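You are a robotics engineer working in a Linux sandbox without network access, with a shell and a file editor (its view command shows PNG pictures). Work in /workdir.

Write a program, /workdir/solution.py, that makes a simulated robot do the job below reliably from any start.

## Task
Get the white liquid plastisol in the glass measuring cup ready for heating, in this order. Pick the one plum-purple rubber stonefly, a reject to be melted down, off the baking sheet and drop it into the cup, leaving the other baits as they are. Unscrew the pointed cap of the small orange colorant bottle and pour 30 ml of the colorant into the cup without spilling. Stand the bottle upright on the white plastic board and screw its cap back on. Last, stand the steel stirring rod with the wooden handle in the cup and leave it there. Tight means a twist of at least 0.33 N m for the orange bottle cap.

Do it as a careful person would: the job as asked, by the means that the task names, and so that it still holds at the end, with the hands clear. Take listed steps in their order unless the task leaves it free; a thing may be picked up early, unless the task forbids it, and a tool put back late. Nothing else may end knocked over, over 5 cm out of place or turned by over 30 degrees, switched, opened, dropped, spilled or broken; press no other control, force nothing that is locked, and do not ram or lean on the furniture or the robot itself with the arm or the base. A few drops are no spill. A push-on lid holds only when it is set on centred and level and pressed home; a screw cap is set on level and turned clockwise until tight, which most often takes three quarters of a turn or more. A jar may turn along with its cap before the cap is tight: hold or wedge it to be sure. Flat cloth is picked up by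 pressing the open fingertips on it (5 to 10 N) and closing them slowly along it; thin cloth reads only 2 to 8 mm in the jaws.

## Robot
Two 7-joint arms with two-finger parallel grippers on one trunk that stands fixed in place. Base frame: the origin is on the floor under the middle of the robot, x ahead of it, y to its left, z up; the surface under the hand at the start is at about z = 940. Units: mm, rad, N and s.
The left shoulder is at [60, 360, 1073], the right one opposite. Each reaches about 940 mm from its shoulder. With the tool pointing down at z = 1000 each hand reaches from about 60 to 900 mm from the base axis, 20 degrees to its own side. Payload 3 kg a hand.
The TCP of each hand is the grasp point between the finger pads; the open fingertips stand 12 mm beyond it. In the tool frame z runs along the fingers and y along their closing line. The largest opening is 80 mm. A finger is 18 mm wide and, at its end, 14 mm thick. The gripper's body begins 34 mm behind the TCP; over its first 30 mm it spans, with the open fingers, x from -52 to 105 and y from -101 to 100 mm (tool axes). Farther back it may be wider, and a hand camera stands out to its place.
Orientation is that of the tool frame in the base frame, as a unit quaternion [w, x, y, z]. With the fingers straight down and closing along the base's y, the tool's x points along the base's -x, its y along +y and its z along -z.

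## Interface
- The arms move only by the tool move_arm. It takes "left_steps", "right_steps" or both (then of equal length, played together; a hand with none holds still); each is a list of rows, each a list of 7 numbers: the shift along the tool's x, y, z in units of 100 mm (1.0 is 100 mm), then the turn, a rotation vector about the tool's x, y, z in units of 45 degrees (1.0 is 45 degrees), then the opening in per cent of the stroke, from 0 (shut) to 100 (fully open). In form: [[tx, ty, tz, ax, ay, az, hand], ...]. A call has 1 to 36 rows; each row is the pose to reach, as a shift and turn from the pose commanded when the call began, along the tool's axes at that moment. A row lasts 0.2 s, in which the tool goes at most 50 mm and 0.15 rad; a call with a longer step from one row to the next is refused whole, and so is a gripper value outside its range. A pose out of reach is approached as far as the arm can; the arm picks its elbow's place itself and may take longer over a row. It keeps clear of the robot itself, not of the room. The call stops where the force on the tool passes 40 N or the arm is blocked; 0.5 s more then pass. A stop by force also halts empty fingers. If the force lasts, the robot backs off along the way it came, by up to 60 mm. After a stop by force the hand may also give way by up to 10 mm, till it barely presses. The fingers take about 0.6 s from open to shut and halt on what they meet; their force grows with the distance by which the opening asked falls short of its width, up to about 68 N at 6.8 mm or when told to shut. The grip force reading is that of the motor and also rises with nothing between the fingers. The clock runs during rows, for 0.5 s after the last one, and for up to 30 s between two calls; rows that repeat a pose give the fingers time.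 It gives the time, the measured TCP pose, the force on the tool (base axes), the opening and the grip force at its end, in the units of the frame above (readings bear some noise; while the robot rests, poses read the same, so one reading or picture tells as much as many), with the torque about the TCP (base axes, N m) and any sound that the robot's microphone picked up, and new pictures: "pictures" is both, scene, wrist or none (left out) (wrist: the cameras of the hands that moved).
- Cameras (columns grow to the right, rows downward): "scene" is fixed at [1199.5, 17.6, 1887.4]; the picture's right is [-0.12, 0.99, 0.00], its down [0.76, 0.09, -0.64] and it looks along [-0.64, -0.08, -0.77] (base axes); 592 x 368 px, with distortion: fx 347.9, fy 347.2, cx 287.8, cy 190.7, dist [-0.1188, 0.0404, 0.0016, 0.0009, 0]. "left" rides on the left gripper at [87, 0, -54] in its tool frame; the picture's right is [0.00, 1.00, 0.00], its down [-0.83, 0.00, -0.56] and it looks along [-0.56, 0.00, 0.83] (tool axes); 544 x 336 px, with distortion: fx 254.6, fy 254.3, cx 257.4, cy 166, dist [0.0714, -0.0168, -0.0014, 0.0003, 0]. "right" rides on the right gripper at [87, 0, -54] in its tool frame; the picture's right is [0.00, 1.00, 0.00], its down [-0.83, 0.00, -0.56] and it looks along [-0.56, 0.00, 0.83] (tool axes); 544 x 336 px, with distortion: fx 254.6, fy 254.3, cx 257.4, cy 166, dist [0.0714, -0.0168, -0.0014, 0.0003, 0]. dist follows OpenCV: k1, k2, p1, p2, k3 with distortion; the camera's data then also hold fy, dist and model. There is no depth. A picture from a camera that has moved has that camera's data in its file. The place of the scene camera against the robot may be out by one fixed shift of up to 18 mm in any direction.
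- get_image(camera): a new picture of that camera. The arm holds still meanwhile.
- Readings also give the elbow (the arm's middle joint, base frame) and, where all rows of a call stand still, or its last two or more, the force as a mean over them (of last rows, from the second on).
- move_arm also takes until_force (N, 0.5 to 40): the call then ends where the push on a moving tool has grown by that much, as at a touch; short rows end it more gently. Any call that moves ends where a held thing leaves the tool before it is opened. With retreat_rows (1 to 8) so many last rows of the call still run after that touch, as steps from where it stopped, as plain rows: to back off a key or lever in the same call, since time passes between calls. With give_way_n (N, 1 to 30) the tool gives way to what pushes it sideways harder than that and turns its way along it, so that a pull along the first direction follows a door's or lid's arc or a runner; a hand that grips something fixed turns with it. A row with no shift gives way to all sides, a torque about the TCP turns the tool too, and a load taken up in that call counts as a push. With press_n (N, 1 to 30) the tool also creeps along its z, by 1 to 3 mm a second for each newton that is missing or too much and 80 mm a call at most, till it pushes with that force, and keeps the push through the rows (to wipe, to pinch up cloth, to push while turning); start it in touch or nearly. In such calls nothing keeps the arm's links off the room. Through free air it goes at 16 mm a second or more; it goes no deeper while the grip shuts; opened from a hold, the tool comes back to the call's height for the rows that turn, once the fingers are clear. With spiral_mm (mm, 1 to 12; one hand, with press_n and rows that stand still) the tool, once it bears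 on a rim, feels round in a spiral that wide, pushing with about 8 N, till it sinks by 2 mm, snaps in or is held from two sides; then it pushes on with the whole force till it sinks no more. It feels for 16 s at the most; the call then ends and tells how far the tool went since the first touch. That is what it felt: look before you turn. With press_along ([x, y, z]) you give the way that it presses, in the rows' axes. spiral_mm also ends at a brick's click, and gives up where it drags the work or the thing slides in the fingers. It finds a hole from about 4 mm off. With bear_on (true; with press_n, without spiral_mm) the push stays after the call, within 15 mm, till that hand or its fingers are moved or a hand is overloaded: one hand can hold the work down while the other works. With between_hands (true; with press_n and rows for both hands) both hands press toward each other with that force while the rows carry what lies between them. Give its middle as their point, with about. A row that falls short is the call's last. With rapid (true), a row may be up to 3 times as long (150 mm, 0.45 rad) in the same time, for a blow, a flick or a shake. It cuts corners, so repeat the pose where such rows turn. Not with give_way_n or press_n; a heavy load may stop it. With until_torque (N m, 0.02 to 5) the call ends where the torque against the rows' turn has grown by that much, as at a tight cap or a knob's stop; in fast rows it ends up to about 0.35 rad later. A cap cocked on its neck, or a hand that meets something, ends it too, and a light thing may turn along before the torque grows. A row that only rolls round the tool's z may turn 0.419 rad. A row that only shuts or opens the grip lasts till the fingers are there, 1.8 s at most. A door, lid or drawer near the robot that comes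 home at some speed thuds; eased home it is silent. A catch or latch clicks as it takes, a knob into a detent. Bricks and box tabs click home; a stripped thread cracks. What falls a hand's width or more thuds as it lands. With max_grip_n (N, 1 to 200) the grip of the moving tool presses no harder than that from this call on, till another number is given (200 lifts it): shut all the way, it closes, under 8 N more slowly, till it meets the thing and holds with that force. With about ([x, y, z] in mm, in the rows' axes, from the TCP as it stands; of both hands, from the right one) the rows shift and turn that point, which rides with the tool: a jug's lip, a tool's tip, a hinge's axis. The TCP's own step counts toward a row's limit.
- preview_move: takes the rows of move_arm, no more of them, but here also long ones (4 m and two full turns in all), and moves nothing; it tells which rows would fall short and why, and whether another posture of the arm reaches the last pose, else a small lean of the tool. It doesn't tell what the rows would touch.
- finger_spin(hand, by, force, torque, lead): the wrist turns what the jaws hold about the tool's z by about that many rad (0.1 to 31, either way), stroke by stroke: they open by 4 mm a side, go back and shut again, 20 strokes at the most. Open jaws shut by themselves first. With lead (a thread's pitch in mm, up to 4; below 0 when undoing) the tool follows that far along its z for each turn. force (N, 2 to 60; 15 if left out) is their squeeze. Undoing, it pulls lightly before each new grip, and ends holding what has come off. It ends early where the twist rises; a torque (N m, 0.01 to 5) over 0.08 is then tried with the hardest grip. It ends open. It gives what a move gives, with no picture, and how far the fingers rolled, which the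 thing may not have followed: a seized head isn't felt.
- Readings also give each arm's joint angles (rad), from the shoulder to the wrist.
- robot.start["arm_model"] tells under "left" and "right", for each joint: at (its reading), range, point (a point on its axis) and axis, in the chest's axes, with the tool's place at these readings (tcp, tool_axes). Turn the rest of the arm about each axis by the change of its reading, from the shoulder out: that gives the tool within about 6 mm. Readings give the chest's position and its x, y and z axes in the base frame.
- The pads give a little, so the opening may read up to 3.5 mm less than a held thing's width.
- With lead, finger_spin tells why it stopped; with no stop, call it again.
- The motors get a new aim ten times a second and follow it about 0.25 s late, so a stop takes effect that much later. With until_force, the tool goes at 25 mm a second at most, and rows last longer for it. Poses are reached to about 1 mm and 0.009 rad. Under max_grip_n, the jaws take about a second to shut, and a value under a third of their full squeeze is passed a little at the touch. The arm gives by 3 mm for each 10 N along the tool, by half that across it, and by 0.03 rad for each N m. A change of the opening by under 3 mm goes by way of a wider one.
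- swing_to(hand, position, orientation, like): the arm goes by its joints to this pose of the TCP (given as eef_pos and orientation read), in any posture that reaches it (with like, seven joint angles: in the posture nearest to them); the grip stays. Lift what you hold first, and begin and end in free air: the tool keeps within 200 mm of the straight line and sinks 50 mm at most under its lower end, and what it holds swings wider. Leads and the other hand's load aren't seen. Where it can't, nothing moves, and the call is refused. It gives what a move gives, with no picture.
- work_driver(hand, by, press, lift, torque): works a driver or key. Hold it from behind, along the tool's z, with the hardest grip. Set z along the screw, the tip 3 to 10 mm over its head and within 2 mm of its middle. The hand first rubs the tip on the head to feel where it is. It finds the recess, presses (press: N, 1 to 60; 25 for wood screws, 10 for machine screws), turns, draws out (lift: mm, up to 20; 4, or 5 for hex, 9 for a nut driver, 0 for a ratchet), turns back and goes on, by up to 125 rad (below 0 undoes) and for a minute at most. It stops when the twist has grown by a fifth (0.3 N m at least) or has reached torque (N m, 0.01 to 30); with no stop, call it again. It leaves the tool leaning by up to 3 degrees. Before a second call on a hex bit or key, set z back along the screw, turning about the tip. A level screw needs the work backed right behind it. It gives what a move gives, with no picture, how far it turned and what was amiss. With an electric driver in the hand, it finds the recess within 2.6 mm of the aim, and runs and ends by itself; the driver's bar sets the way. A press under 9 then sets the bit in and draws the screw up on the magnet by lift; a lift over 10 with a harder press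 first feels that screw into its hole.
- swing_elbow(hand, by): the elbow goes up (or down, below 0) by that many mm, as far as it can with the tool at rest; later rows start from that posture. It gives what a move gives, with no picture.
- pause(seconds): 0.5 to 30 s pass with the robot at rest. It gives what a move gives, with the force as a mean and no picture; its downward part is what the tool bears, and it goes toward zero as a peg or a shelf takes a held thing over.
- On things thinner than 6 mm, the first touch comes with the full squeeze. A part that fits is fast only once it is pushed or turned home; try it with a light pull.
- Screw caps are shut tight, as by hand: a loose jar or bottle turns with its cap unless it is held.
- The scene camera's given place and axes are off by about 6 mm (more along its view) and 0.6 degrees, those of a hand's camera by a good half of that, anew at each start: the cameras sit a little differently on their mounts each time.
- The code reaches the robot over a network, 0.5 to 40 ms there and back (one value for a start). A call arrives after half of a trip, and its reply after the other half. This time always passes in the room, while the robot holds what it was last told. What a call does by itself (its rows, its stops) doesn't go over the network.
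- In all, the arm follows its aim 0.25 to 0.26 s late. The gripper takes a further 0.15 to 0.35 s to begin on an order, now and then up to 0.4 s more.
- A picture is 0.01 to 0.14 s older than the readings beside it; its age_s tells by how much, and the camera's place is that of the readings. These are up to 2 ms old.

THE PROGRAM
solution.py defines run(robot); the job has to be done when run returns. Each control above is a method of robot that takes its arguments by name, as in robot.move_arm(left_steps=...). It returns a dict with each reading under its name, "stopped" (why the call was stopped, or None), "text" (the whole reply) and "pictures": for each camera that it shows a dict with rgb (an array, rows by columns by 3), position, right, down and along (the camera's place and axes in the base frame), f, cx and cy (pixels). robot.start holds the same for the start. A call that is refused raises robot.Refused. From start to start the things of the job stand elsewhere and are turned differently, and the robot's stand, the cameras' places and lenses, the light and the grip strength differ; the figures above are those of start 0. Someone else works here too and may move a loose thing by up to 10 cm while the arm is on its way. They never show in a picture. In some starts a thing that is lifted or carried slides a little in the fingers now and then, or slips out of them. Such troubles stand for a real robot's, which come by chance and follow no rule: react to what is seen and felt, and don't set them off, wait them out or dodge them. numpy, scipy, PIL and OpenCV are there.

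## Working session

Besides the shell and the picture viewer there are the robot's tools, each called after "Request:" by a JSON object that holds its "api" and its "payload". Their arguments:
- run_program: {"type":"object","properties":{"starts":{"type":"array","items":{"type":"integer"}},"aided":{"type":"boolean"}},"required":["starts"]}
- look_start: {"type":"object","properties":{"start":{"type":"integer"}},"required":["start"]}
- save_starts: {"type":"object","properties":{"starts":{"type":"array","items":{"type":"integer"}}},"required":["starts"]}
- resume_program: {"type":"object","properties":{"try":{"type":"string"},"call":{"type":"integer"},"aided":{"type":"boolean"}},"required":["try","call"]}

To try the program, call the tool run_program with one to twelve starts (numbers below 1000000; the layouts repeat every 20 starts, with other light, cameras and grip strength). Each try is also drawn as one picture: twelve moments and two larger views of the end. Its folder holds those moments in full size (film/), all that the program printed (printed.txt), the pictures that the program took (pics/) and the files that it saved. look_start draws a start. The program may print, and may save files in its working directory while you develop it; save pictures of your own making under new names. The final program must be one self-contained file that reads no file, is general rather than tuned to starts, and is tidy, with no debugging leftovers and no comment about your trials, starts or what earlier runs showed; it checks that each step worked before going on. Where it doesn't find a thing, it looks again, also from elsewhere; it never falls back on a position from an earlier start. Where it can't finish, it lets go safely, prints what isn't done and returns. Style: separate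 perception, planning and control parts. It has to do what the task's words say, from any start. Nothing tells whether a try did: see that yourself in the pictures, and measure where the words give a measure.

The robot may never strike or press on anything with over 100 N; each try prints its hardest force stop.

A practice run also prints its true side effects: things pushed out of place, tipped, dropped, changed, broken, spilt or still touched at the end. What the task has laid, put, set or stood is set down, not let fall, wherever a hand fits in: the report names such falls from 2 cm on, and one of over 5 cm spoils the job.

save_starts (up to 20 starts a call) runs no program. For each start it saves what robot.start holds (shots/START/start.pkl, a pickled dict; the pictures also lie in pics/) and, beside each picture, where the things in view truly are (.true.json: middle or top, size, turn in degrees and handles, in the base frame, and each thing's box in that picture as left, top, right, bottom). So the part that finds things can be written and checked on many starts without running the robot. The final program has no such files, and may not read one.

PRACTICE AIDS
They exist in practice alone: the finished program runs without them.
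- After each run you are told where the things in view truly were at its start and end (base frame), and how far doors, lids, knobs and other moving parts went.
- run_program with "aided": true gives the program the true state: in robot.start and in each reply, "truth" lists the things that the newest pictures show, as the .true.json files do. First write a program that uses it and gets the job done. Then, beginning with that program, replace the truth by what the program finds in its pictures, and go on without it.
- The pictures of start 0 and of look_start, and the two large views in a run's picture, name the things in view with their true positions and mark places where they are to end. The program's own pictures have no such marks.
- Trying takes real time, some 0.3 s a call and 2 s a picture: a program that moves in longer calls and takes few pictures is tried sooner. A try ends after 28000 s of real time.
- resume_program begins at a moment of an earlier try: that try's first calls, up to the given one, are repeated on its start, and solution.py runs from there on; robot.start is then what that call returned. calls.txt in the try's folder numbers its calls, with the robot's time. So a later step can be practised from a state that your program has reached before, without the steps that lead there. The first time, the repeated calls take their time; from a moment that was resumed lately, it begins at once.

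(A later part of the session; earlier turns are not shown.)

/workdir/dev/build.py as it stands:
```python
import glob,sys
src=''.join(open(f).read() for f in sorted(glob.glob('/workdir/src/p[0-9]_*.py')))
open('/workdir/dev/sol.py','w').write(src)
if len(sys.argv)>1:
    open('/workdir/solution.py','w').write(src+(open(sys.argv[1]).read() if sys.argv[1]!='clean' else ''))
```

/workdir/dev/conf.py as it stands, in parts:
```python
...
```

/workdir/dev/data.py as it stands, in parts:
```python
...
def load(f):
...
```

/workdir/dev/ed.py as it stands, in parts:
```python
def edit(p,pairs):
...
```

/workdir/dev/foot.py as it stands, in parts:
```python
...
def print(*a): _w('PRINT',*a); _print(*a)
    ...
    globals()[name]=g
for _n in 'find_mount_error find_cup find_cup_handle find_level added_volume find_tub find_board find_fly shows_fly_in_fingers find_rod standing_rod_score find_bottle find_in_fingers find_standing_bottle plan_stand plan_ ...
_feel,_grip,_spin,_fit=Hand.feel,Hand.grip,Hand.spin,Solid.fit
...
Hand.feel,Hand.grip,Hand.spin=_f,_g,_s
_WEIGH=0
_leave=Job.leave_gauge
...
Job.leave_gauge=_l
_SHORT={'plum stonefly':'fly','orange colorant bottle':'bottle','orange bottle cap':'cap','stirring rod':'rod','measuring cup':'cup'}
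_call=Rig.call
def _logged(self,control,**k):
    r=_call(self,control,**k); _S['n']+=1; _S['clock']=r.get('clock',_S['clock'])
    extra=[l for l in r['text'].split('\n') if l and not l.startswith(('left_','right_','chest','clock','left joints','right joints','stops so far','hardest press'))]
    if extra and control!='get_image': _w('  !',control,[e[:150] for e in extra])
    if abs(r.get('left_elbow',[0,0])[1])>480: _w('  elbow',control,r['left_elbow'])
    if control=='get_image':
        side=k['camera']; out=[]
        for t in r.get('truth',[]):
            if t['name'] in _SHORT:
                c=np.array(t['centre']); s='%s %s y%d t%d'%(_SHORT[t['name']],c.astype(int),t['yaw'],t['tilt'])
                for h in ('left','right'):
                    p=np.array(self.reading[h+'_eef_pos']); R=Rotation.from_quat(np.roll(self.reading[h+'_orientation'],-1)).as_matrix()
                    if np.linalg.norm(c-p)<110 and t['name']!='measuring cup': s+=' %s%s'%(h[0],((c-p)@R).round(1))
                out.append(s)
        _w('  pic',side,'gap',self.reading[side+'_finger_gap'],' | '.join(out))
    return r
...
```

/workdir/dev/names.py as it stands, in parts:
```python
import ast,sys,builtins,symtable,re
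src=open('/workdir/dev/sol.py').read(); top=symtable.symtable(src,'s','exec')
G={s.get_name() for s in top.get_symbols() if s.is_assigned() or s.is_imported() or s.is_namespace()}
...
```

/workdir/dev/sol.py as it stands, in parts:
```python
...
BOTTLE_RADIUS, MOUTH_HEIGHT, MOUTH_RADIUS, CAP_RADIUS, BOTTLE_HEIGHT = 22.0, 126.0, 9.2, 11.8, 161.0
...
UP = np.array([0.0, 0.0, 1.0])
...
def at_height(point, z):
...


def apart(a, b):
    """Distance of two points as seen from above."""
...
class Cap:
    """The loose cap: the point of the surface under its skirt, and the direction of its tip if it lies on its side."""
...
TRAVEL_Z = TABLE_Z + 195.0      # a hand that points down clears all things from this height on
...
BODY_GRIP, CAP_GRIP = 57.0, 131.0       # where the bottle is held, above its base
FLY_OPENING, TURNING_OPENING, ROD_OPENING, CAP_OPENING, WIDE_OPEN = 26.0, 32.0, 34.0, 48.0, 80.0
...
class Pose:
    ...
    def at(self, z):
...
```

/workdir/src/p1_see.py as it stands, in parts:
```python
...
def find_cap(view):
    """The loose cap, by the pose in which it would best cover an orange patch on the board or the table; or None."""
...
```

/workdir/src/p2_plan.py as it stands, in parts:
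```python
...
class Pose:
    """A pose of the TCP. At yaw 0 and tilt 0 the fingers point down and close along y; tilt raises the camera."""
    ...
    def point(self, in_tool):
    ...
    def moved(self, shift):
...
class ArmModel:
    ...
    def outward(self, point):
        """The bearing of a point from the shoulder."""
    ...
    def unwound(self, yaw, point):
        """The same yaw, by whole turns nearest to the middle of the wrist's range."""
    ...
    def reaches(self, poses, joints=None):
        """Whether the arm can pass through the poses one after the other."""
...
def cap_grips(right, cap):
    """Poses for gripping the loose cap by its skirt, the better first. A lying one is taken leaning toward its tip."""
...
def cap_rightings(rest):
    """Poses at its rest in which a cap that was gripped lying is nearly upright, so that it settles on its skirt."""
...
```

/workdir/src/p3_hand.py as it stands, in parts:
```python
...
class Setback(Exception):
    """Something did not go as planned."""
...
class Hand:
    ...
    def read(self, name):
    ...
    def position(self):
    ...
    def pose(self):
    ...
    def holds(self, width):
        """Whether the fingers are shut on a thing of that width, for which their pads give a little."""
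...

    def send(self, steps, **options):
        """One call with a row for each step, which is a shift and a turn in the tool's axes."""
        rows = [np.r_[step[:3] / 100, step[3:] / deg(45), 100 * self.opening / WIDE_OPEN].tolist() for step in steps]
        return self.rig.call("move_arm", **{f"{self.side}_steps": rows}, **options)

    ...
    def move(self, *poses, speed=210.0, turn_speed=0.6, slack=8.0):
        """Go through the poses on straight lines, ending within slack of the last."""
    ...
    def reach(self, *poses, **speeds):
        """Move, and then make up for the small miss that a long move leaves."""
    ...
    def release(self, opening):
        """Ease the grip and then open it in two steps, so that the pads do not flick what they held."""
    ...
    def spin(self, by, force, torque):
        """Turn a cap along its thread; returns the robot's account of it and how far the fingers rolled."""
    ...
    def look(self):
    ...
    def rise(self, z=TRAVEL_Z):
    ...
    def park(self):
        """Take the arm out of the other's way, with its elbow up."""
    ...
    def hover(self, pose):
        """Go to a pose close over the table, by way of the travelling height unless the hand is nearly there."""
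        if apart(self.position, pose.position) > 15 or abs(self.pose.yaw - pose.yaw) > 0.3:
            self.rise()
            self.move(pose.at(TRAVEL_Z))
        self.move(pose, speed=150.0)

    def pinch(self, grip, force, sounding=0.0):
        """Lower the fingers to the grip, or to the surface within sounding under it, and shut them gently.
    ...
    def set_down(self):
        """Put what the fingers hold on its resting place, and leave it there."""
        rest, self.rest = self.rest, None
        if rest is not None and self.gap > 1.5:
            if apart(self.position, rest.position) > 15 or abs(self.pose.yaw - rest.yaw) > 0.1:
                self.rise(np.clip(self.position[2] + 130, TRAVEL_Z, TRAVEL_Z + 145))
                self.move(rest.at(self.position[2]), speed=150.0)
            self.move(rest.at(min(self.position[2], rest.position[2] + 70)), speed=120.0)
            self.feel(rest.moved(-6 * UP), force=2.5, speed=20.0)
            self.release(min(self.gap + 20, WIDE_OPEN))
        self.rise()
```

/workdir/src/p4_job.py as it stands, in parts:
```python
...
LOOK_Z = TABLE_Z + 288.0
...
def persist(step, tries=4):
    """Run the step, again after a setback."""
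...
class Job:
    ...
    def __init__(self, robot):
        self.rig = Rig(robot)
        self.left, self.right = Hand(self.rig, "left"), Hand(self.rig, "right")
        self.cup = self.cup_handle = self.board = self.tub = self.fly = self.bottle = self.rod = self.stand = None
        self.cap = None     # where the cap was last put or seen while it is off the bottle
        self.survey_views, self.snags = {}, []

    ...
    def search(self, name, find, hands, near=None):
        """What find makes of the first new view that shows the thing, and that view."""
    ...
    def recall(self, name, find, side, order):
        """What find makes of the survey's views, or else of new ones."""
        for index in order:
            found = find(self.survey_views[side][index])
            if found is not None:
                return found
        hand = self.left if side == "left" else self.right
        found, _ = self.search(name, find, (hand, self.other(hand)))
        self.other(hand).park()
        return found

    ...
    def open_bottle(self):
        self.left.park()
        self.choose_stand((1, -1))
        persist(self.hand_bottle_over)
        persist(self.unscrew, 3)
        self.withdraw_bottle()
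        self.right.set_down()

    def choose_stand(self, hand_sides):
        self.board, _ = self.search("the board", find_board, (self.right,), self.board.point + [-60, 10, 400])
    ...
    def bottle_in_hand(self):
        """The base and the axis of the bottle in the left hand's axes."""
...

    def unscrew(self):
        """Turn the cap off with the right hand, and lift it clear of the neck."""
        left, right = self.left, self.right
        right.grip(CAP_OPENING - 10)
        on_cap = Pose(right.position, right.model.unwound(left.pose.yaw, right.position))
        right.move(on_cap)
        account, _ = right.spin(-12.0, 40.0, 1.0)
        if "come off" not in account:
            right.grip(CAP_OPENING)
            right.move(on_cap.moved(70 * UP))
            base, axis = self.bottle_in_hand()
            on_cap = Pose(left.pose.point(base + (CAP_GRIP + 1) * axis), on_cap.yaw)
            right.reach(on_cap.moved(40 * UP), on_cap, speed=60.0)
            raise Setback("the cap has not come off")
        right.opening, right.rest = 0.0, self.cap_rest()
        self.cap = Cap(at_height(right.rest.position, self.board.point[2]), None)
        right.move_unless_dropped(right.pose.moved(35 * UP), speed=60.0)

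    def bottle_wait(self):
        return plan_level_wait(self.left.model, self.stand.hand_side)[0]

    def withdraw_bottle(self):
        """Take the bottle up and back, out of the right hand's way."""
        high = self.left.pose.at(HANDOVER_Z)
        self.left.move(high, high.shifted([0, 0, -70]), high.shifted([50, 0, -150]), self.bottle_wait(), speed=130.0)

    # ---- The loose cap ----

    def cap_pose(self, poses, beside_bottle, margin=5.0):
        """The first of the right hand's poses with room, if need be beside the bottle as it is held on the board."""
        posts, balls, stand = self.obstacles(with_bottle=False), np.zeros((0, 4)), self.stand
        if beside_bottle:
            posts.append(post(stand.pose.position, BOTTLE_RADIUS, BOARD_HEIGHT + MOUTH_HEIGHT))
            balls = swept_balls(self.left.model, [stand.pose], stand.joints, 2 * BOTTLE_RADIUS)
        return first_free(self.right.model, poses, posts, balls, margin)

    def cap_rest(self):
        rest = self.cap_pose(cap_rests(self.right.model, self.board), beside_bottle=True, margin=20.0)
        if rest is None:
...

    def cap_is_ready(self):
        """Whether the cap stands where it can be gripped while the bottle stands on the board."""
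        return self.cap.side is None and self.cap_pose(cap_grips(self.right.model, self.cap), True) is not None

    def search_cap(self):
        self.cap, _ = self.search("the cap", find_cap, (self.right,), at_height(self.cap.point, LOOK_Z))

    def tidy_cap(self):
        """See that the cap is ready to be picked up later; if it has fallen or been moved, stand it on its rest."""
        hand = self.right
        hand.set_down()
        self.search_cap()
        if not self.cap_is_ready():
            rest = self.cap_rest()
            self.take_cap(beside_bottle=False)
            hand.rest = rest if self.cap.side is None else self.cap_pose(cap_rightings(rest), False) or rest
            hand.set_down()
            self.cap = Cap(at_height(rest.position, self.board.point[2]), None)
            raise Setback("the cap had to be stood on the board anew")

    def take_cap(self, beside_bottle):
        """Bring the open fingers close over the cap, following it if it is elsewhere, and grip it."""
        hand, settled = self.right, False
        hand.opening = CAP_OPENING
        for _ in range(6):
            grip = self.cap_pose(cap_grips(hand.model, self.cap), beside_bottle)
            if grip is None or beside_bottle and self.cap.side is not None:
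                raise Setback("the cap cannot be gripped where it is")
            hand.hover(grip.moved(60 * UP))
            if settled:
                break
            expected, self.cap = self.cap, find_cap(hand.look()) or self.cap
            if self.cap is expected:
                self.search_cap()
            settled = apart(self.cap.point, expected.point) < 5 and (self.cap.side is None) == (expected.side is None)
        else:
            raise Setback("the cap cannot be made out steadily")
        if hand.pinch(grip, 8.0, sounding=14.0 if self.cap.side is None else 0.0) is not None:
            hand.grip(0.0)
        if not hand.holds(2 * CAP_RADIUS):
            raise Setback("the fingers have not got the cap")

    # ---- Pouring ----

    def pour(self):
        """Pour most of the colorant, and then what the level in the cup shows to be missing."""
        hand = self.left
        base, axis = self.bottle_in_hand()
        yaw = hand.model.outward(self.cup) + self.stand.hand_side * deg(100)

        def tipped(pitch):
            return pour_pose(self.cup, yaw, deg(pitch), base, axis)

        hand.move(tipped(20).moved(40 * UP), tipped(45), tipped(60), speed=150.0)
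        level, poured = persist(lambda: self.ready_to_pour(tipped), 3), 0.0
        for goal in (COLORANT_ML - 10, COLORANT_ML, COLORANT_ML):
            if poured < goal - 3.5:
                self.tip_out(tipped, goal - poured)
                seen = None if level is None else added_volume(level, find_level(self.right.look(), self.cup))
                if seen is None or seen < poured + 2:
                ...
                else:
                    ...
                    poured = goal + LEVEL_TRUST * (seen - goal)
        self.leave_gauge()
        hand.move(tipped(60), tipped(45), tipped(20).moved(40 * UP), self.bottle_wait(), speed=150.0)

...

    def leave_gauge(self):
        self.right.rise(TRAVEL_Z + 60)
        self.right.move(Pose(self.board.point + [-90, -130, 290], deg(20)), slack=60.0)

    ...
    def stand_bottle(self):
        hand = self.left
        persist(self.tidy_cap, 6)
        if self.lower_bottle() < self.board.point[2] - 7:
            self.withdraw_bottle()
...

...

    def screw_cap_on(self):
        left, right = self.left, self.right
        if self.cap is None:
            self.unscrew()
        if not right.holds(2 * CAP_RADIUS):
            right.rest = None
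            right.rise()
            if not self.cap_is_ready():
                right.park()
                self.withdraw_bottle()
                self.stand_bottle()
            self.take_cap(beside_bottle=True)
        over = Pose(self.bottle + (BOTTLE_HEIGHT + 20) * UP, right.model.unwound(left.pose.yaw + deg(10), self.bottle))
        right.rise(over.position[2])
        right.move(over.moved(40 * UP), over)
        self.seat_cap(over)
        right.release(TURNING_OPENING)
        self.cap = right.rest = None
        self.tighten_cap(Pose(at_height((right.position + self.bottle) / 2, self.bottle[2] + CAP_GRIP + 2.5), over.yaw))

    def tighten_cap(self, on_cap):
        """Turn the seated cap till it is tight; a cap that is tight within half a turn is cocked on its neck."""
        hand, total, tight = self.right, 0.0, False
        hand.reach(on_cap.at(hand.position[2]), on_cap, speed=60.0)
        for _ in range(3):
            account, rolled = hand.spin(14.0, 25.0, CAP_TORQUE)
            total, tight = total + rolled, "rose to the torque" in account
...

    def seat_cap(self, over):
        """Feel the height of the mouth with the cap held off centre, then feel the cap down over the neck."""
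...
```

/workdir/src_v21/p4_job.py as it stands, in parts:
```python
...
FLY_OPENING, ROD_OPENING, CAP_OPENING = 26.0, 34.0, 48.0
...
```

```bash
cd /workdir; : > dev/conf.py; cat > /tmp/e1.py <<'EOF'
import sys; sys.path.insert(0,'/workdir/dev')
from ed import edit
edit('p3_hand.py',[
("""            if apart(self.position, rest.position) > 15 or abs(self.pose.yaw - rest.yaw) > 0.1:
                self.rise(np.clip(self.position[2] + 130, TRAVEL_Z, TRAVEL_Z + 145))
                self.move(rest.at(self.position[2]), speed=150.0)
""","""            if not self.is_over(rest):
                self.rise(np.clip(self.position[2] + 130, TRAVEL_Z, TRAVEL_Z + 145))
                high = rest.at(self.position[2])
                in_reach = self.model.reaches([high.moved(30 * UP)], self.read("joint angles"))
                self.move(high if in_reach else rest.at(TRAVEL_Z), speed=150.0)
"""),
("""        if apart(self.position, pose.position) > 15 or abs(self.pose.yaw - pose.yaw) > 0.3:
            self.rise()
""","""        if not self.is_over(pose):
            self.rise()
"""),
("""    def send(self, steps, **options):""","""    def is_over(self, pose):
        \"\"\"Whether the hand is nearly in that pose but for its height.\"\"\"
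        now = self.pose
        return apart(now.position, pose.position) < 15 and np.hypot(now.yaw - pose.yaw, now.tilt - pose.tilt) < 0.25

    def send(self, steps, **options):"""),
])
s=open('/workdir/src/p4_job.py').read()
a=s.index('    def unscrew(self):'); b=s.index('    def bottle_wait(self):')
s=s[:a]+'''    def unscrew(self):
        """Turn the cap off with the right hand, and lift it clear of the neck."""
        hand, rest = self.right, self.cap_rest()
        self.cap = Cap(at_height(rest.position, self.board.point[2]), None)
        hand.grip(CAP_OPENING - 10)
        hand.move(self.turning_pose(hand.position))
        account, _ = hand.spin(-12.0, 40.0, 1.0)
        try:
            if "come off" not in account:
                raise Setback("the cap has not come off")
            hand.opening = 0.0
            hand.move(hand.pose.moved(35 * UP), speed=60.0)
            hand.rest = rest
        except Setback:
            if self.cap_is_on_neck():
                raise

    def turning_pose(self, point):
        """The right hand's pose at that point over the bottle, with its camera turned away from the left hand's."""
        return Pose(point, self.right.model.unwound(self.left.pose.yaw, point))

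    def cap_is_on_neck(self):
        """Feel for the cap with the right fingers; if it is there, they stay open round it."""
        left, right = self.left, self.right
        right.rest = None
        right.grip(CAP_OPENING)
        right.rise(left.position[2] + CAP_GRIP - BODY_GRIP + 70)
        base, axis = self.bottle_in_hand()
        on_cap = self.turning_pose(left.pose.point(base + (CAP_GRIP + 1) * axis))
        right.reach(on_cap.moved(40 * UP), on_cap, speed=60.0)
        right.grip(0.0, 8.0)
        found = right.holds(2 * CAP_RADIUS)
        right.grip(CAP_OPENING)
        if not found:
            right.move(on_cap.moved(50 * UP))
        return found

'''+s[b:]
a=s.index('    def cap_is_ready(self):'); b=s.index('    # ---- Pouring ----')
s=s[:a]+'''    def search_cap(self):
        return self.search("the cap", find_cap, (self.right,), at_height(self.cap.point, LOOK_Z))[0]

    def tidy_cap(self):
        """See that the cap stands where it can be gripped beside the bottle; if it does not, stand it on its rest."""
        hand = self.right
        for _ in range(4):
            hand.set_down()
            self.cap = self.search_cap()
            if self.cap.side is None and self.cap_pose(cap_grips(hand.model, self.cap), beside_bottle=True):
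                return
            rest = self.cap_rest()
            self.take_cap(beside_bottle=False)
            hand.rest = rest if self.cap.side is None else self.cap_pose(cap_rightings(rest), False) or rest
            self.cap = Cap(at_height(rest.position, self.board.point[2]), None)
        raise Setback("the cap does not stay upright on the board")

    def take_cap(self, beside_bottle):
        """Bring the open fingers close over the cap, following it if it is elsewhere, and grip it."""
        hand, settled = self.right, False
        hand.opening, hand.rest = CAP_OPENING, None
        for _ in range(6):
            grip = self.cap_pose(cap_grips(hand.model, self.cap), beside_bottle)
            if grip is None or beside_bottle and self.cap.side is not None:
                raise Setback("the cap cannot be gripped where it is")
            hand.hover(grip.moved(60 * UP))
            if settled:
                break
            seen = find_cap(hand.look())
            if seen is None and beside_bottle:
                raise Setback("the cap is not where it was put")
            seen = seen or self.search_cap()
            settled = apart(seen.point, self.cap.point) < 5 and (seen.side is None) == (self.cap.side is None)
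            self.cap = seen
        else:
            raise Setback("the cap cannot be made out steadily")
        if hand.pinch(grip, 8.0, sounding=14.0 if self.cap.side is None else 0.0) is not None:
            hand.grip(0.0)
        if not hand.holds(2 * CAP_RADIUS):
            raise Setback("the fingers have not got the cap")

'''+s[b:]
a=s.index('    def screw_cap_on(self):'); b=s.index('    def tighten_cap(self, on_cap):')
s=s[:a]+'''    def screw_cap_on(self):
        hand = self.right
        if not hand.holds(2 * CAP_RADIUS) and apart(hand.position, self.bottle) < 15 and self.cap_is_on_neck():
            self.unscrew()
        if not hand.holds(2 * CAP_RADIUS):
            self.fetch_cap()
        over = self.turning_pose(self.bottle + (BOTTLE_HEIGHT + 20) * UP)
        hand.rise(over.position[2])
        hand.move(over.moved(40 * UP), over)
        self.seat_cap(over)
        hand.release(TURNING_OPENING)
        hand.rest = None
        self.tighten_cap(Pose(at_height((hand.position + self.bottle) / 2, self.bottle[2] + CAP_GRIP + 2.5), over.yaw))

    def fetch_cap(self):
        """Pick up the cap. If that fails beside the left arm, the bottle makes way till the cap is on its rest again."""
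        try:
            persist(lambda: self.take_cap(beside_bottle=True), 2)
        except Setback:
            self.right.set_down()
            self.right.park()
            self.withdraw_bottle()
            self.stand_bottle()
            raise

'''+s[b:]
open('/workdir/src/p4_job.py','w').write(s)
edit('p4_job.py',[
("""        self.withdraw_bottle()
        self.right.set_down()

    def choose""","""        self.withdraw_bottle()
        persist(self.tidy_cap)

    def choose"""),
("""        self.cup = self.cup_handle = self.board = self.tub = self.fly = self.bottle = self.rod = self.stand = None
        self.cap = None     # where the cap was last put or seen while it is off the bottle
""","""        self.cup = self.cup_handle = self.board = self.tub = self.stand = None
        self.fly = self.bottle = self.cap = self.rod = None
"""),
("""        hand = self.left
        base, axis = self.bottle_in_hand()
        yaw = hand.model.outward(self.cup) + self""","""        hand = self.left
        self.stand_by()
        base, axis = self.bottle_in_hand()
        yaw = hand.model.outward(self.cup) + self"""),
("""    def leave_gauge(self):
""","""    def stand_by(self):
        \"\"\"Take the right hand high over the board, away from the cup.\"\"\"
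"""),
("""        persist(self.tidy_cap, 6)
        if self.lower""","""        persist(self.tidy_cap)
        if self.lower"""),
("persist(self.tidy_cap, 6)","persist(self.tidy_cap)"),
])
s=open('/workdir/src/p4_job.py').read().replace('self.leave_gauge()','self.stand_by()'); open('/workdir/src/p4_job.py','w').write(s)
f=open('/workdir/dev/foot.py').read()
a=f.index('_WEIGH=0'); b=f.index('_SHORT=')
f=f[:a]+f[b:]
f=f.replace("find_standing_bottle plan_stand","find_standing_bottle find_cap plan_fly_grip first_free plan_stand")
f=f.replace("'measuring cup':'cup'}","'measuring cup':'cup','plastic board':'board'}").replace("t['name']!='measuring cup'","t['name'] not in ('measuring cup','plastic board')")
open('/workdir/dev/foot.py','w').write(f)
EOF
python3 /tmp/e1.py && python3 dev/build.py dev/foot.py && python3 dev/names.py; awk 'length>125{print FILENAME": "FNR}' src/*.py; python3 -c "
import json,glob
f=glob.glob('/workdir/shots/0/**/*.true.json',recursive=True)
print({t['name'] for g in f for t in (lambda d:d if isinstance(d,list) else d.get('things',d))(json.load(open(g)))})"; grep -h "leaves\|left the\|Trying" runs/02[4-8]*/log.txt | cut -c1-220 | sed 's/^\[[^]]*\]//' | sort | uniq -c | sort -rn | head -30
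```

```text
attr? self STEP 436
attr? self STEP 437
attr? self MARGIN 436
attr? self MARGIN 437
attr? self MARGIN 437
attr? self STEP 449
attr? self STEP 449
attr? self MARGIN 449
lines 1834 longest 124
{'orange bottle cap', 'white board', 'black stonefly', 'tub lid', 'plum stonefly', 'brown stonefly', 'stirring rod', 'orange colorant bottle', 'measuring cup'}
      5  PRINT Trying again: there is no room to grip the stonefly.
      4    ! move_arm ['stopped in row 1 (left hand): the held thing left the tool; the commanded pose is now the measured one']
      3  PRINT Trying again: move_arm was refused: row 1 steps farther than a row can; nothing moved.
      2    ! move_arm ['stopped in row 7 (left hand): the held thing left the tool; the commanded pose is now the measured one']
      1  PRINT Trying again: the rod is not where it was.
      1  PRINT Trying again: the right hand ended 1 mm short (stopped in row 7 (right hand): the held thing left the tool; the commanded pose is now the measured one).
      1  PRINT Trying again: the left hand ended 89 mm short (stopped in row 7 (left hand): the held thing left the tool; the commanded pose is now the measured one).
      1  PRINT Trying again: the left hand ended 81 mm short (stopped in row 7 (left hand): the held thing left the tool; the commanded pose is now the measured one).
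      1    ! move_arm ['stopped in row 7 (right hand): the held thing left the tool; the commanded pose is now the measured one']
      1    ! move_arm ['heard: thud, thud', 'stopped in row 17 (right hand): the held thing left the tool; the commanded pose is now the measured one']
```

```bash
cd /workdir; sed -i "s/'plastic board'/'white board'/g" dev/foot.py; python3 dev/build.py dev/foot.py; cat dev/lg.py
```

```text
import sys,re,glob
# compact log: drop unchanged truth entries
for d in sys.argv[1:]:
  for f in sorted(glob.glob('/workdir/runs/%s*/log.txt'%d)):
    print('#####',f.split('/')[-2]); last={}
    for l in open(f):
        l=l.rstrip().replace('np.float64','').replace('array','').replace('Lying','L').replace('point=','').replace('position=','')
        l=re.sub(r'(\d\.\d\d)\d+',r'\1',l); l=re.sub(r' +',' ',l)
        m=re.match(r'(.*pic \w+ gap [\d.-]+) ?(.*)',l)
        if m:
            out=[]
            for e in m.group(2).split(' | '):
                k=e.split(' ')[0]
                if last.get(k)!=e: out.append(e)
                last[k]=e
            if out: print(m.group(1),' | '.join(out))
        elif 'changed by as much' in l or 'dbg q' in l: pass
        else: print(l[:300])
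```

Request:
{"api": "run_program", "payload": {"starts": [207,219,213,200], "aided": true}}

```text
start 207: the program crashed; ended at 3 s after 3 calls; force stops 0; side effects: none; picture: runs/032_start207/film.png
truly, at the start (base frame, mm): plum stonefly middle [739.0, 253.0, 947.0], turned 37.0 degrees; measuring cup middle [482.0, 97.0, 998.0], turned 109.0 degrees; orange colorant bottle middle [590.0, -69.0, 1003.0], turned -119.0 degrees; white board top [778.0, -226.0, 950.0], turned -45.0 degrees; stirring rod middle [374.0, 176.0, 948.0], turned 45.0 degrees; orange bottle cap middle [590.0, -69.0, 1080.0], turned -119.0 degrees
truly, at the end (base frame, mm): plum stonefly middle [739.0, 253.0, 947.0], turned 37.0 degrees; measuring cup middle [482.0, 97.0, 998.0], turned 109.0 degrees; orange colorant bottle middle [590.0, -69.0, 1003.0], turned -119.0 degrees; white board top [778.0, -226.0, 950.0], turned -45.0 degrees; stirring rod middle [374.0, 176.0, 948.0], turned 45.0 degrees; orange bottle cap middle [590.0, -69.0, 1080.0], turned -119.0 degrees; black stonefly middle [675.0, 392.0, 947.0], turned 10.0 degrees; black stonefly middle [695.0, 428.0, 947.0], turned 5.0 degrees; plastic board middle [778.0, -226.0, 945.0], turned -45.0 degrees; brown stonefly middle [737.0, 394.0, 947.0], turned 125.0 degrees; brown stonefly middle [761.0, 359.0, 947.0], turned 105.0 degrees
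Traceback (most recent call last):
  File "solution.py", line 1829, in run
    step()
    ~~~~^^
  File "solution.py", line 1901, in g
    try: f(self)
         ~^^^^^^
  File "solution.py", line 1285, in survey
    views = list(self.views(hand, None))
  File "solution.py", line 1256, in views
    yield hand.look_from(place, deg(yaw), deg(tilt))
          ~~~~~~~~~~~~~~^^^^^^^^^^^^^^^^^^^^^^^^^^^^
  File "solution.py", line 1140, in look_from
    return self.look()
           ~~~~~~~~~^^
  File "solution.py", line 1131, in look
    return View(self.rig.call("get_image", camera=self.side)["pictures"][self.side], self.gap, self.mount_error)
                ~~~~~~~~~~~~~^^^^^^^^^^^^^^^^^^^^^^^^^^^^^^^
  File "solution.py", line 1873, in _logged
    c=np.array(t['centre']); s='%s %s y%d t%d'%(_SHORT[t['name']],c.astype(int),t['yaw'],t['tilt'])
               ~^^^^^^^^^^
KeyError: 'centre'

start 219: the program crashed; ended at 3 s after 3 calls; force stops 0; side effects: none; picture: runs/032_start219/film.png
truly, at the start (base frame, mm): plum stonefly middle [704.0, 218.0, 947.0], turned 37.0 degrees; measuring cup middle [418.0, 5.0, 998.0], turned 82.0 degrees; orange colorant bottle middle [558.0, -97.0, 1003.0], turned -94.0 degrees; white board top [742.0, -262.0, 950.0], turned -45.0 degrees; stirring rod middle [440.0, 170.0, 948.0], turned 128.0 degrees; orange bottle cap middle [558.0, -97.0, 1080.0], turned -94.0 degrees; tub lid middle [703.0, 90.0, 999.0], turned -45.0 degrees
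truly, at the end (base frame, mm): plum stonefly middle [704.0, 218.0, 947.0], turned 37.0 degrees; measuring cup middle [418.0, 5.0, 998.0], turned 82.0 degrees; orange colorant bottle middle [558.0, -97.0, 1003.0], turned -94.0 degrees; white board top [742.0, -262.0, 950.0], turned -45.0 degrees; stirring rod middle [440.0, 170.0, 948.0], turned 128.0 degrees; orange bottle cap middle [558.0, -97.0, 1080.0], turned -94.0 degrees; black stonefly middle [640.0, 356.0, 947.0], turned 10.0 degrees; black stonefly middle [659.0, 393.0, 947.0], turned 5.0 degrees; plastic board middle [742.0, -262.0, 945.0], turned -45.0 degrees; brown stonefly middle [701.0, 359.0, 947.0], turned 125.0 degrees; tub lid middle [703.0, 90.0, 999.0], turned -45.0 degrees; brown stonefly middle [725.0, 324.0, 947.0], turned 105.0 degrees; plastisol puck middle [703.0, 90.0, 967.0], turned -45.0 degrees; bait tub middle [703.0, 90.0, 974.0], turned -45.0 degrees
Traceback (most recent call last):
  File "solution.py", line 1829, in run
    step()
    ~~~~^^
  File "solution.py", line 1901, in g
    try: f(self)
         ~^^^^^^
  File "solution.py", line 1285, in survey
    views = list(self.views(hand, None))
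  File "solution.py", line 1256, in views
    yield hand.look_from(place, deg(yaw), deg(tilt))
          ~~~~~~~~~~~~~~^^^^^^^^^^^^^^^^^^^^^^^^^^^^
  File "solution.py", line 1140, in look_from
    return self.look()
           ~~~~~~~~~^^
  File "solution.py", line 1131, in look
    return View(self.rig.call("get_image", camera=self.side)["pictures"][self.side], self.gap, self.mount_error)
                ~~~~~~~~~~~~~^^^^^^^^^^^^^^^^^^^^^^^^^^^^^^^
  File "solution.py", line 1873, in _logged
    c=np.array(t['centre']); s='%s %s y%d t%d'%(_SHORT[t['name']],c.astype(int),t['yaw'],t['tilt'])
               ~^^^^^^^^^^
KeyError: 'centre'

start 213: the program crashed; ended at 4 s after 3 calls; force stops 0; side effects: none; picture: runs/032_start213/film.png
truly, at the start (base frame, mm): plum stonefly middle [739.0, 253.0, 947.0], turned 37.0 degrees; measuring cup middle [399.0, 54.0, 998.0], turned -126.0 degrees; orange colorant bottle middle [523.0, 19.0, 1003.0], turned 48.0 degrees; white board top [778.0, -226.0, 950.0], turned -45.0 degrees; stirring rod middle [499.0, 148.0, 948.0], turned 132.0 degrees; orange bottle cap middle [523.0, 19.0, 1080.0], turned 48.0 degrees; black stonefly middle [675.0, 392.0, 947.0], turned 10.0 degrees; black stonefly middle [695.0, 428.0, 947.0], turned 5.0 degrees; tub lid middle [738.0, 126.0, 999.0], turned -45.0 degrees; brown stonefly middle [737.0, 394.0, 947.0], turned 125.0 degrees; brown stonefly middle [761.0, 359.0, 947.0], turned 105.0 degrees; plastisol puck middle [738.0, 126.0, 967.0], turned -45.0 degrees; bait tub middle [738.0, 126.0, 974.0], turned -45.0 degrees; baking sheet middle [788.0, 231.0, 952.0], turned -43.0 degrees
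truly, at the end (base frame, mm): plum stonefly middle [739.0, 253.0, 947.0], turned 37.0 degrees; measuring cup middle [399.0, 54.0, 998.0], turned -126.0 degrees; orange colorant bottle middle [523.0, 19.0, 1003.0], turned 48.0 degrees; white board top [778.0, -226.0, 950.0], turned -45.0 degrees; stirring rod middle [499.0, 148.0, 948.0], turned 132.0 degrees; orange bottle cap middle [523.0, 19.0, 1080.0], turned 48.0 degrees; black stonefly middle [675.0, 392.0, 947.0], turned 10.0 degrees; black stonefly middle [695.0, 428.0, 947.0], turned 5.0 degrees; plastic board middle [778.0, -226.0, 945.0], turned -45.0 degrees; brown stonefly middle [737.0, 394.0, 947.0], turned 125.0 degrees; brown stonefly middle [761.0, 359.0, 947.0], turned 105.0 degrees
Traceback (most recent call last):
  File "solution.py", line 1829, in run
    step()
    ~~~~^^
  File "solution.py", line 1901, in g
    try: f(self)
         ~^^^^^^
  File "solution.py", line 1285, in survey
    views = list(self.views(hand, None))
  File "solution.py", line 1256, in views
    yield hand.look_from(place, deg(yaw), deg(tilt))
          ~~~~~~~~~~~~~~^^^^^^^^^^^^^^^^^^^^^^^^^^^^
  File "solution.py", line 1140, in look_from
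    return self.look()
           ~~~~~~~~~^^
  File "solution.py", line 1131, in look
    return View(self.rig.call("get_image", camera=self.side)["pictures"][self.side], self.gap, self.mount_error)
                ~~~~~~~~~~~~~^^^^^^^^^^^^^^^^^^^^^^^^^^^^^^^
  File "solution.py", line 1873, in _logged
    c=np.array(t['centre']); s='%s %s y%d t%d'%(_SHORT[t['name']],c.astype(int),t['yaw'],t['tilt'])
               ~^^^^^^^^^^
KeyError: 'centre'

start 200: the program crashed; ended at 3 s after 3 calls; force stops 0; side effects: none; picture: runs/032_start200/film.png
truly, at the start (base frame, mm): plum stonefly middle [739.0, 183.0, 947.0], turned 37.0 degrees; measuring cup middle [469.0, -47.0, 998.0], turned -126.0 degrees; orange colorant bottle middle [546.0, 64.0, 1003.0], turned 126.0 degrees; white board top [778.0, -297.0, 950.0], turned -45.0 degrees; stirring rod middle [374.0, 105.0, 948.0], turned 45.0 degrees; orange bottle cap middle [546.0, 64.0, 1080.0], turned 126.0 degrees
truly, at the end (base frame, mm): plum stonefly middle [739.0, 183.0, 947.0], turned 37.0 degrees; measuring cup middle [469.0, -47.0, 998.0], turned -126.0 degrees; orange colorant bottle middle [546.0, 64.0, 1003.0], turned 126.0 degrees; white board top [778.0, -297.0, 950.0], turned -45.0 degrees; stirring rod middle [374.0, 105.0, 948.0], turned 45.0 degrees; orange bottle cap middle [546.0, 64.0, 1080.0], turned 126.0 degrees; black stonefly middle [675.0, 321.0, 947.0], turned 10.0 degrees; black stonefly middle [695.0, 357.0, 947.0], turned 5.0 degrees; tub lid middle [738.0, 55.0, 999.0], turned -45.0 degrees; brown stonefly middle [737.0, 324.0, 947.0], turned 125.0 degrees; plastic board middle [778.0, -297.0, 945.0], turned -45.0 degrees; plastisol puck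 middle [738.0, 55.0, 967.0], turned -45.0 degrees; bait tub middle [738.0, 55.0, 974.0], turned -45.0 degrees; hook drawer middle [553.0, -7.0, 835.0], slid to 0.0 (shut 0.0, open 300.0)
truly, parts that move: hook drawer slides from 0 (shut) to 300 (open) mm: 0 at the start, 0 to 0 on the way, 0 at the end
Traceback (most recent call last):
  File "solution.py", line 1829, in run
    step()
    ~~~~^^
  File "solution.py", line 1901, in g
    try: f(self)
         ~^^^^^^
  File "solution.py", line 1285, in survey
    views = list(self.views(hand, None))
  File "solution.py", line 1256, in views
    yield hand.look_from(place, deg(yaw), deg(tilt))
          ~~~~~~~~~~~~~~^^^^^^^^^^^^^^^^^^^^^^^^^^^^
  File "solution.py", line 1140, in look_from
    return self.look()
           ~~~~~~~~~^^
  File "solution.py", line 1131, in look
    return View(self.rig.call("get_image", camera=self.side)["pictures"][self.side], self.gap, self.mount_error)
                ~~~~~~~~~~~~~^^^^^^^^^^^^^^^^^^^^^^^^^^^^^^^
  File "solution.py", line 1873, in _logged
    c=np.array(t['centre']); s='%s %s y%d t%d'%(_SHORT[t['name']],c.astype(int),t['yaw'],t['tilt'])
               ~^^^^^^^^^^
KeyError: 'centre'
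```

```bash
cd /workdir; python3 - <<'EOF'
import json,glob
f=glob.glob('/workdir/shots/0/**/*.true.json',recursive=True)
d=json.load(open(f[0])); d=d if isinstance(d,list) else d.get('things',d)
print([t for t in d if 'board' in t['name']])
s=open('/workdir/dev/foot.py').read()
s=s.replace("c=np.array(t['centre']); s='%s %s y%d t%d'%(_SHORT[t['name']],c.astype(int),t['yaw'],t['tilt'])","c=np.array(t.get('centre',t.get('top',[0,0,0]))); s='%s %s y%d t%d'%(_SHORT[t['name']],c.astype(int),t.get('yaw',0),t.get('tilt',0))")
open('/workdir/dev/foot.py','w').write(s)
EOF
python3 dev/build.py dev/foot.py
```

```text
[{'name': 'white board', 'top': [778.0, -297.0, 950.0], 'size': [260.0, 190.0], 'yaw': -45.0}]
```

Request:
{"api": "run_program", "payload": {"starts": [207,219,213,200], "aided": true}}

```text
start 207: the program ran to its end; ended at 143 s after 86 calls; force stops 0; side effects: none; picture: runs/033_start207/film.png
truly, at the start (base frame, mm): plum stonefly middle [739.0, 253.0, 947.0], turned 37.0 degrees; measuring cup middle [482.0, 97.0, 998.0], turned 109.0 degrees; orange colorant bottle middle [590.0, -69.0, 1003.0], turned -119.0 degrees; white board top [778.0, -226.0, 950.0], turned -45.0 degrees; stirring rod middle [374.0, 176.0, 948.0], turned 45.0 degrees; orange bottle cap middle [590.0, -69.0, 1080.0], turned -119.0 degrees
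truly, at the end (base frame, mm): measuring cup middle [482.0, 97.0, 998.0], turned 109.0 degrees; orange colorant bottle middle [721.0, -218.0, 1014.0], turned -95.0 degrees; white board top [778.0, -226.0, 950.0], turned -45.0 degrees; stirring rod middle [374.0, 176.0, 948.0], turned 45.0 degrees; orange bottle cap middle [721.0, -218.0, 1091.0], turned -95.0 degrees
truly, parts that move: tool drawer slides from 0 (shut) to 300 (open) mm: 0 at the start, 0 to 0 on the way, 0 at the end; hook drawer slides from 0 (shut) to 300 (open) mm: 0 at the start, 0 to 0 on the way, 0 at the end
Trying again: there is no room for the cap on the board.
Trying again: there is no room for the cap on the board.
Not done: unscrewing the cap; pouring the colorant; standing the bottle on the board; screwing the cap on; standing the rod in the cup. Reason: there is no room for the cap on the board.

start 219: the program ran to its end; ended at 445 s after 205 calls; force stops 0; side effects: none; picture: runs/033_start219/film.png
truly, at the start (base frame, mm): plum stonefly middle [704.0, 218.0, 947.0], turned 37.0 degrees; measuring cup middle [418.0, 5.0, 998.0], turned 82.0 degrees; orange colorant bottle middle [558.0, -97.0, 1003.0], turned -94.0 degrees; white board top [742.0, -262.0, 950.0], turned -45.0 degrees; stirring rod middle [440.0, 170.0, 948.0], turned 128.0 degrees; orange bottle cap middle [558.0, -97.0, 1080.0], turned -94.0 degrees; tub lid middle [703.0, 90.0, 999.0], turned -45.0 degrees
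truly, at the end (base frame, mm): measuring cup middle [418.0, 5.0, 998.0], turned 82.0 degrees; orange colorant bottle middle [676.0, -241.0, 1014.0], turned -74.0 degrees; white board top [742.0, -262.0, 950.0], turned -45.0 degrees; stirring rod middle [561.0, -89.0, 948.0], turned 60.0 degrees; orange bottle cap middle [676.0, -241.0, 1091.0], turned 10.0 degrees; plastic board middle [742.0, -262.0, 945.0], turned -45.0 degrees
truly, parts that move: hook drawer slides from 0 (shut) to 300 (open) mm: 0 at the start, 0 to 0 on the way, 0 at the end; tool drawer slides from 0 (shut) to 300 (open) mm: 0 at the start, 0 to 0 on the way, 0 at the end
The level in the cup has risen by 20.4 ml in all.
The level in the cup has risen by 30.8 ml in all.
Trying again: the left hand ended 150 mm short (out of reach).
Trying again: the left hand ended 224 mm short (out of reach).
Trying again: the left hand ended 197 mm short (out of reach).
Trying again: the left hand ended 175 mm short (out of reach).
Trying again: the left hand ended 169 mm short (out of reach).
Trying again: the left hand ended 164 mm short (out of reach).
Not done: standing the rod in the cup. Reason: the left hand ended 152 mm short (out of reach).

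start 213: the program ran to its end; ended at 438 s after 198 calls; force stops 0; side effects: none; picture: runs/033_start213/film.png
truly, at the start (base frame, mm): plum stonefly middle [739.0, 253.0, 947.0], turned 37.0 degrees; measuring cup middle [399.0, 54.0, 998.0], turned -126.0 degrees; orange colorant bottle middle [523.0, 19.0, 1003.0], turned 48.0 degrees; white board top [778.0, -226.0, 950.0], turned -45.0 degrees; stirring rod middle [499.0, 148.0, 948.0], turned 132.0 degrees; orange bottle cap middle [523.0, 19.0, 1080.0], turned 48.0 degrees; black stonefly middle [675.0, 392.0, 947.0], turned 10.0 degrees; black stonefly middle [695.0, 428.0, 947.0], turned 5.0 degrees; tub lid middle [738.0, 126.0, 999.0], turned -45.0 degrees; brown stonefly middle [737.0, 394.0, 947.0], turned 125.0 degrees; brown stonefly middle [761.0, 359.0, 947.0], turned 105.0 degrees; plastisol puck middle [738.0, 126.0, 967.0], turned -45.0 degrees; bait tub middle [738.0, 126.0, 974.0], turned -45.0 degrees; baking sheet middle [788.0, 231.0, 952.0], turned -43.0 degrees
truly, at the end (base frame, mm): measuring cup middle [399.0, 54.0, 998.0], turned -126.0 degrees; orange colorant bottle middle [684.0, -181.0, 1014.0], turned 73.0 degrees; white board top [778.0, -226.0, 950.0], turned -45.0 degrees; stirring rod middle [355.0, 27.0, 1035.0], turned 16.0 degrees; orange bottle cap middle [684.0, -181.0, 1091.0], turned 166.0 degrees; black stonefly middle [675.0, 392.0, 947.0], turned 10.0 degrees; black stonefly middle [695.0, 428.0, 947.0], turned 5.0 degrees; brown stonefly middle [737.0, 394.0, 947.0], turned 125.0 degrees; brown stonefly middle [761.0, 359.0, 947.0], turned 105.0 degrees
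truly, parts that move: tool drawer slides from 0 (shut) to 300 (open) mm: 0 at the start, 0 to 0 on the way, 0 at the end; hook drawer slides from 0 (shut) to 300 (open) mm: 0 at the start, 0 to 0 on the way, 0 at the end
The level in the cup has risen by 21.4 ml in all.
The level in the cup has risen by 32.2 ml in all.
Done.

start 200: the program ran to its end; ended at 409 s after 187 calls; force stops 0; side effects: none; picture: runs/033_start200/film.png
truly, at the start (base frame, mm): plum stonefly middle [739.0, 183.0, 947.0], turned 37.0 degrees; measuring cup middle [469.0, -47.0, 998.0], turned -126.0 degrees; orange colorant bottle middle [546.0, 64.0, 1003.0], turned 126.0 degrees; white board top [778.0, -297.0, 950.0], turned -45.0 degrees; stirring rod middle [374.0, 105.0, 948.0], turned 45.0 degrees; orange bottle cap middle [546.0, 64.0, 1080.0], turned 126.0 degrees
truly, at the end (base frame, mm): measuring cup middle [469.0, -47.0, 998.0], turned -126.0 degrees; orange colorant bottle middle [738.0, -251.0, 1014.0], turned 151.0 degrees; white board top [778.0, -297.0, 950.0], turned -45.0 degrees; stirring rod middle [429.0, -84.0, 1035.0], turned 35.0 degrees; orange bottle cap middle [738.0, -251.0, 1091.0], turned -115.0 degrees; black stonefly middle [675.0, 321.0, 947.0], turned 10.0 degrees; black stonefly middle [695.0, 357.0, 947.0], turned 5.0 degrees; brown stonefly middle [737.0, 324.0, 947.0], turned 125.0 degrees
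truly, parts that move: hook drawer slides from 0 (shut) to 300 (open) mm: 0 at the start, 0 to 0 on the way, 0 at the end; tool drawer slides from 0 (shut) to 300 (open) mm: 0 at the start, 0 to 0 on the way, 0 at the end
The level in the cup has risen by 20.2 ml in all.
The level in the cup has risen by 29.8 ml in all.
Done.
```

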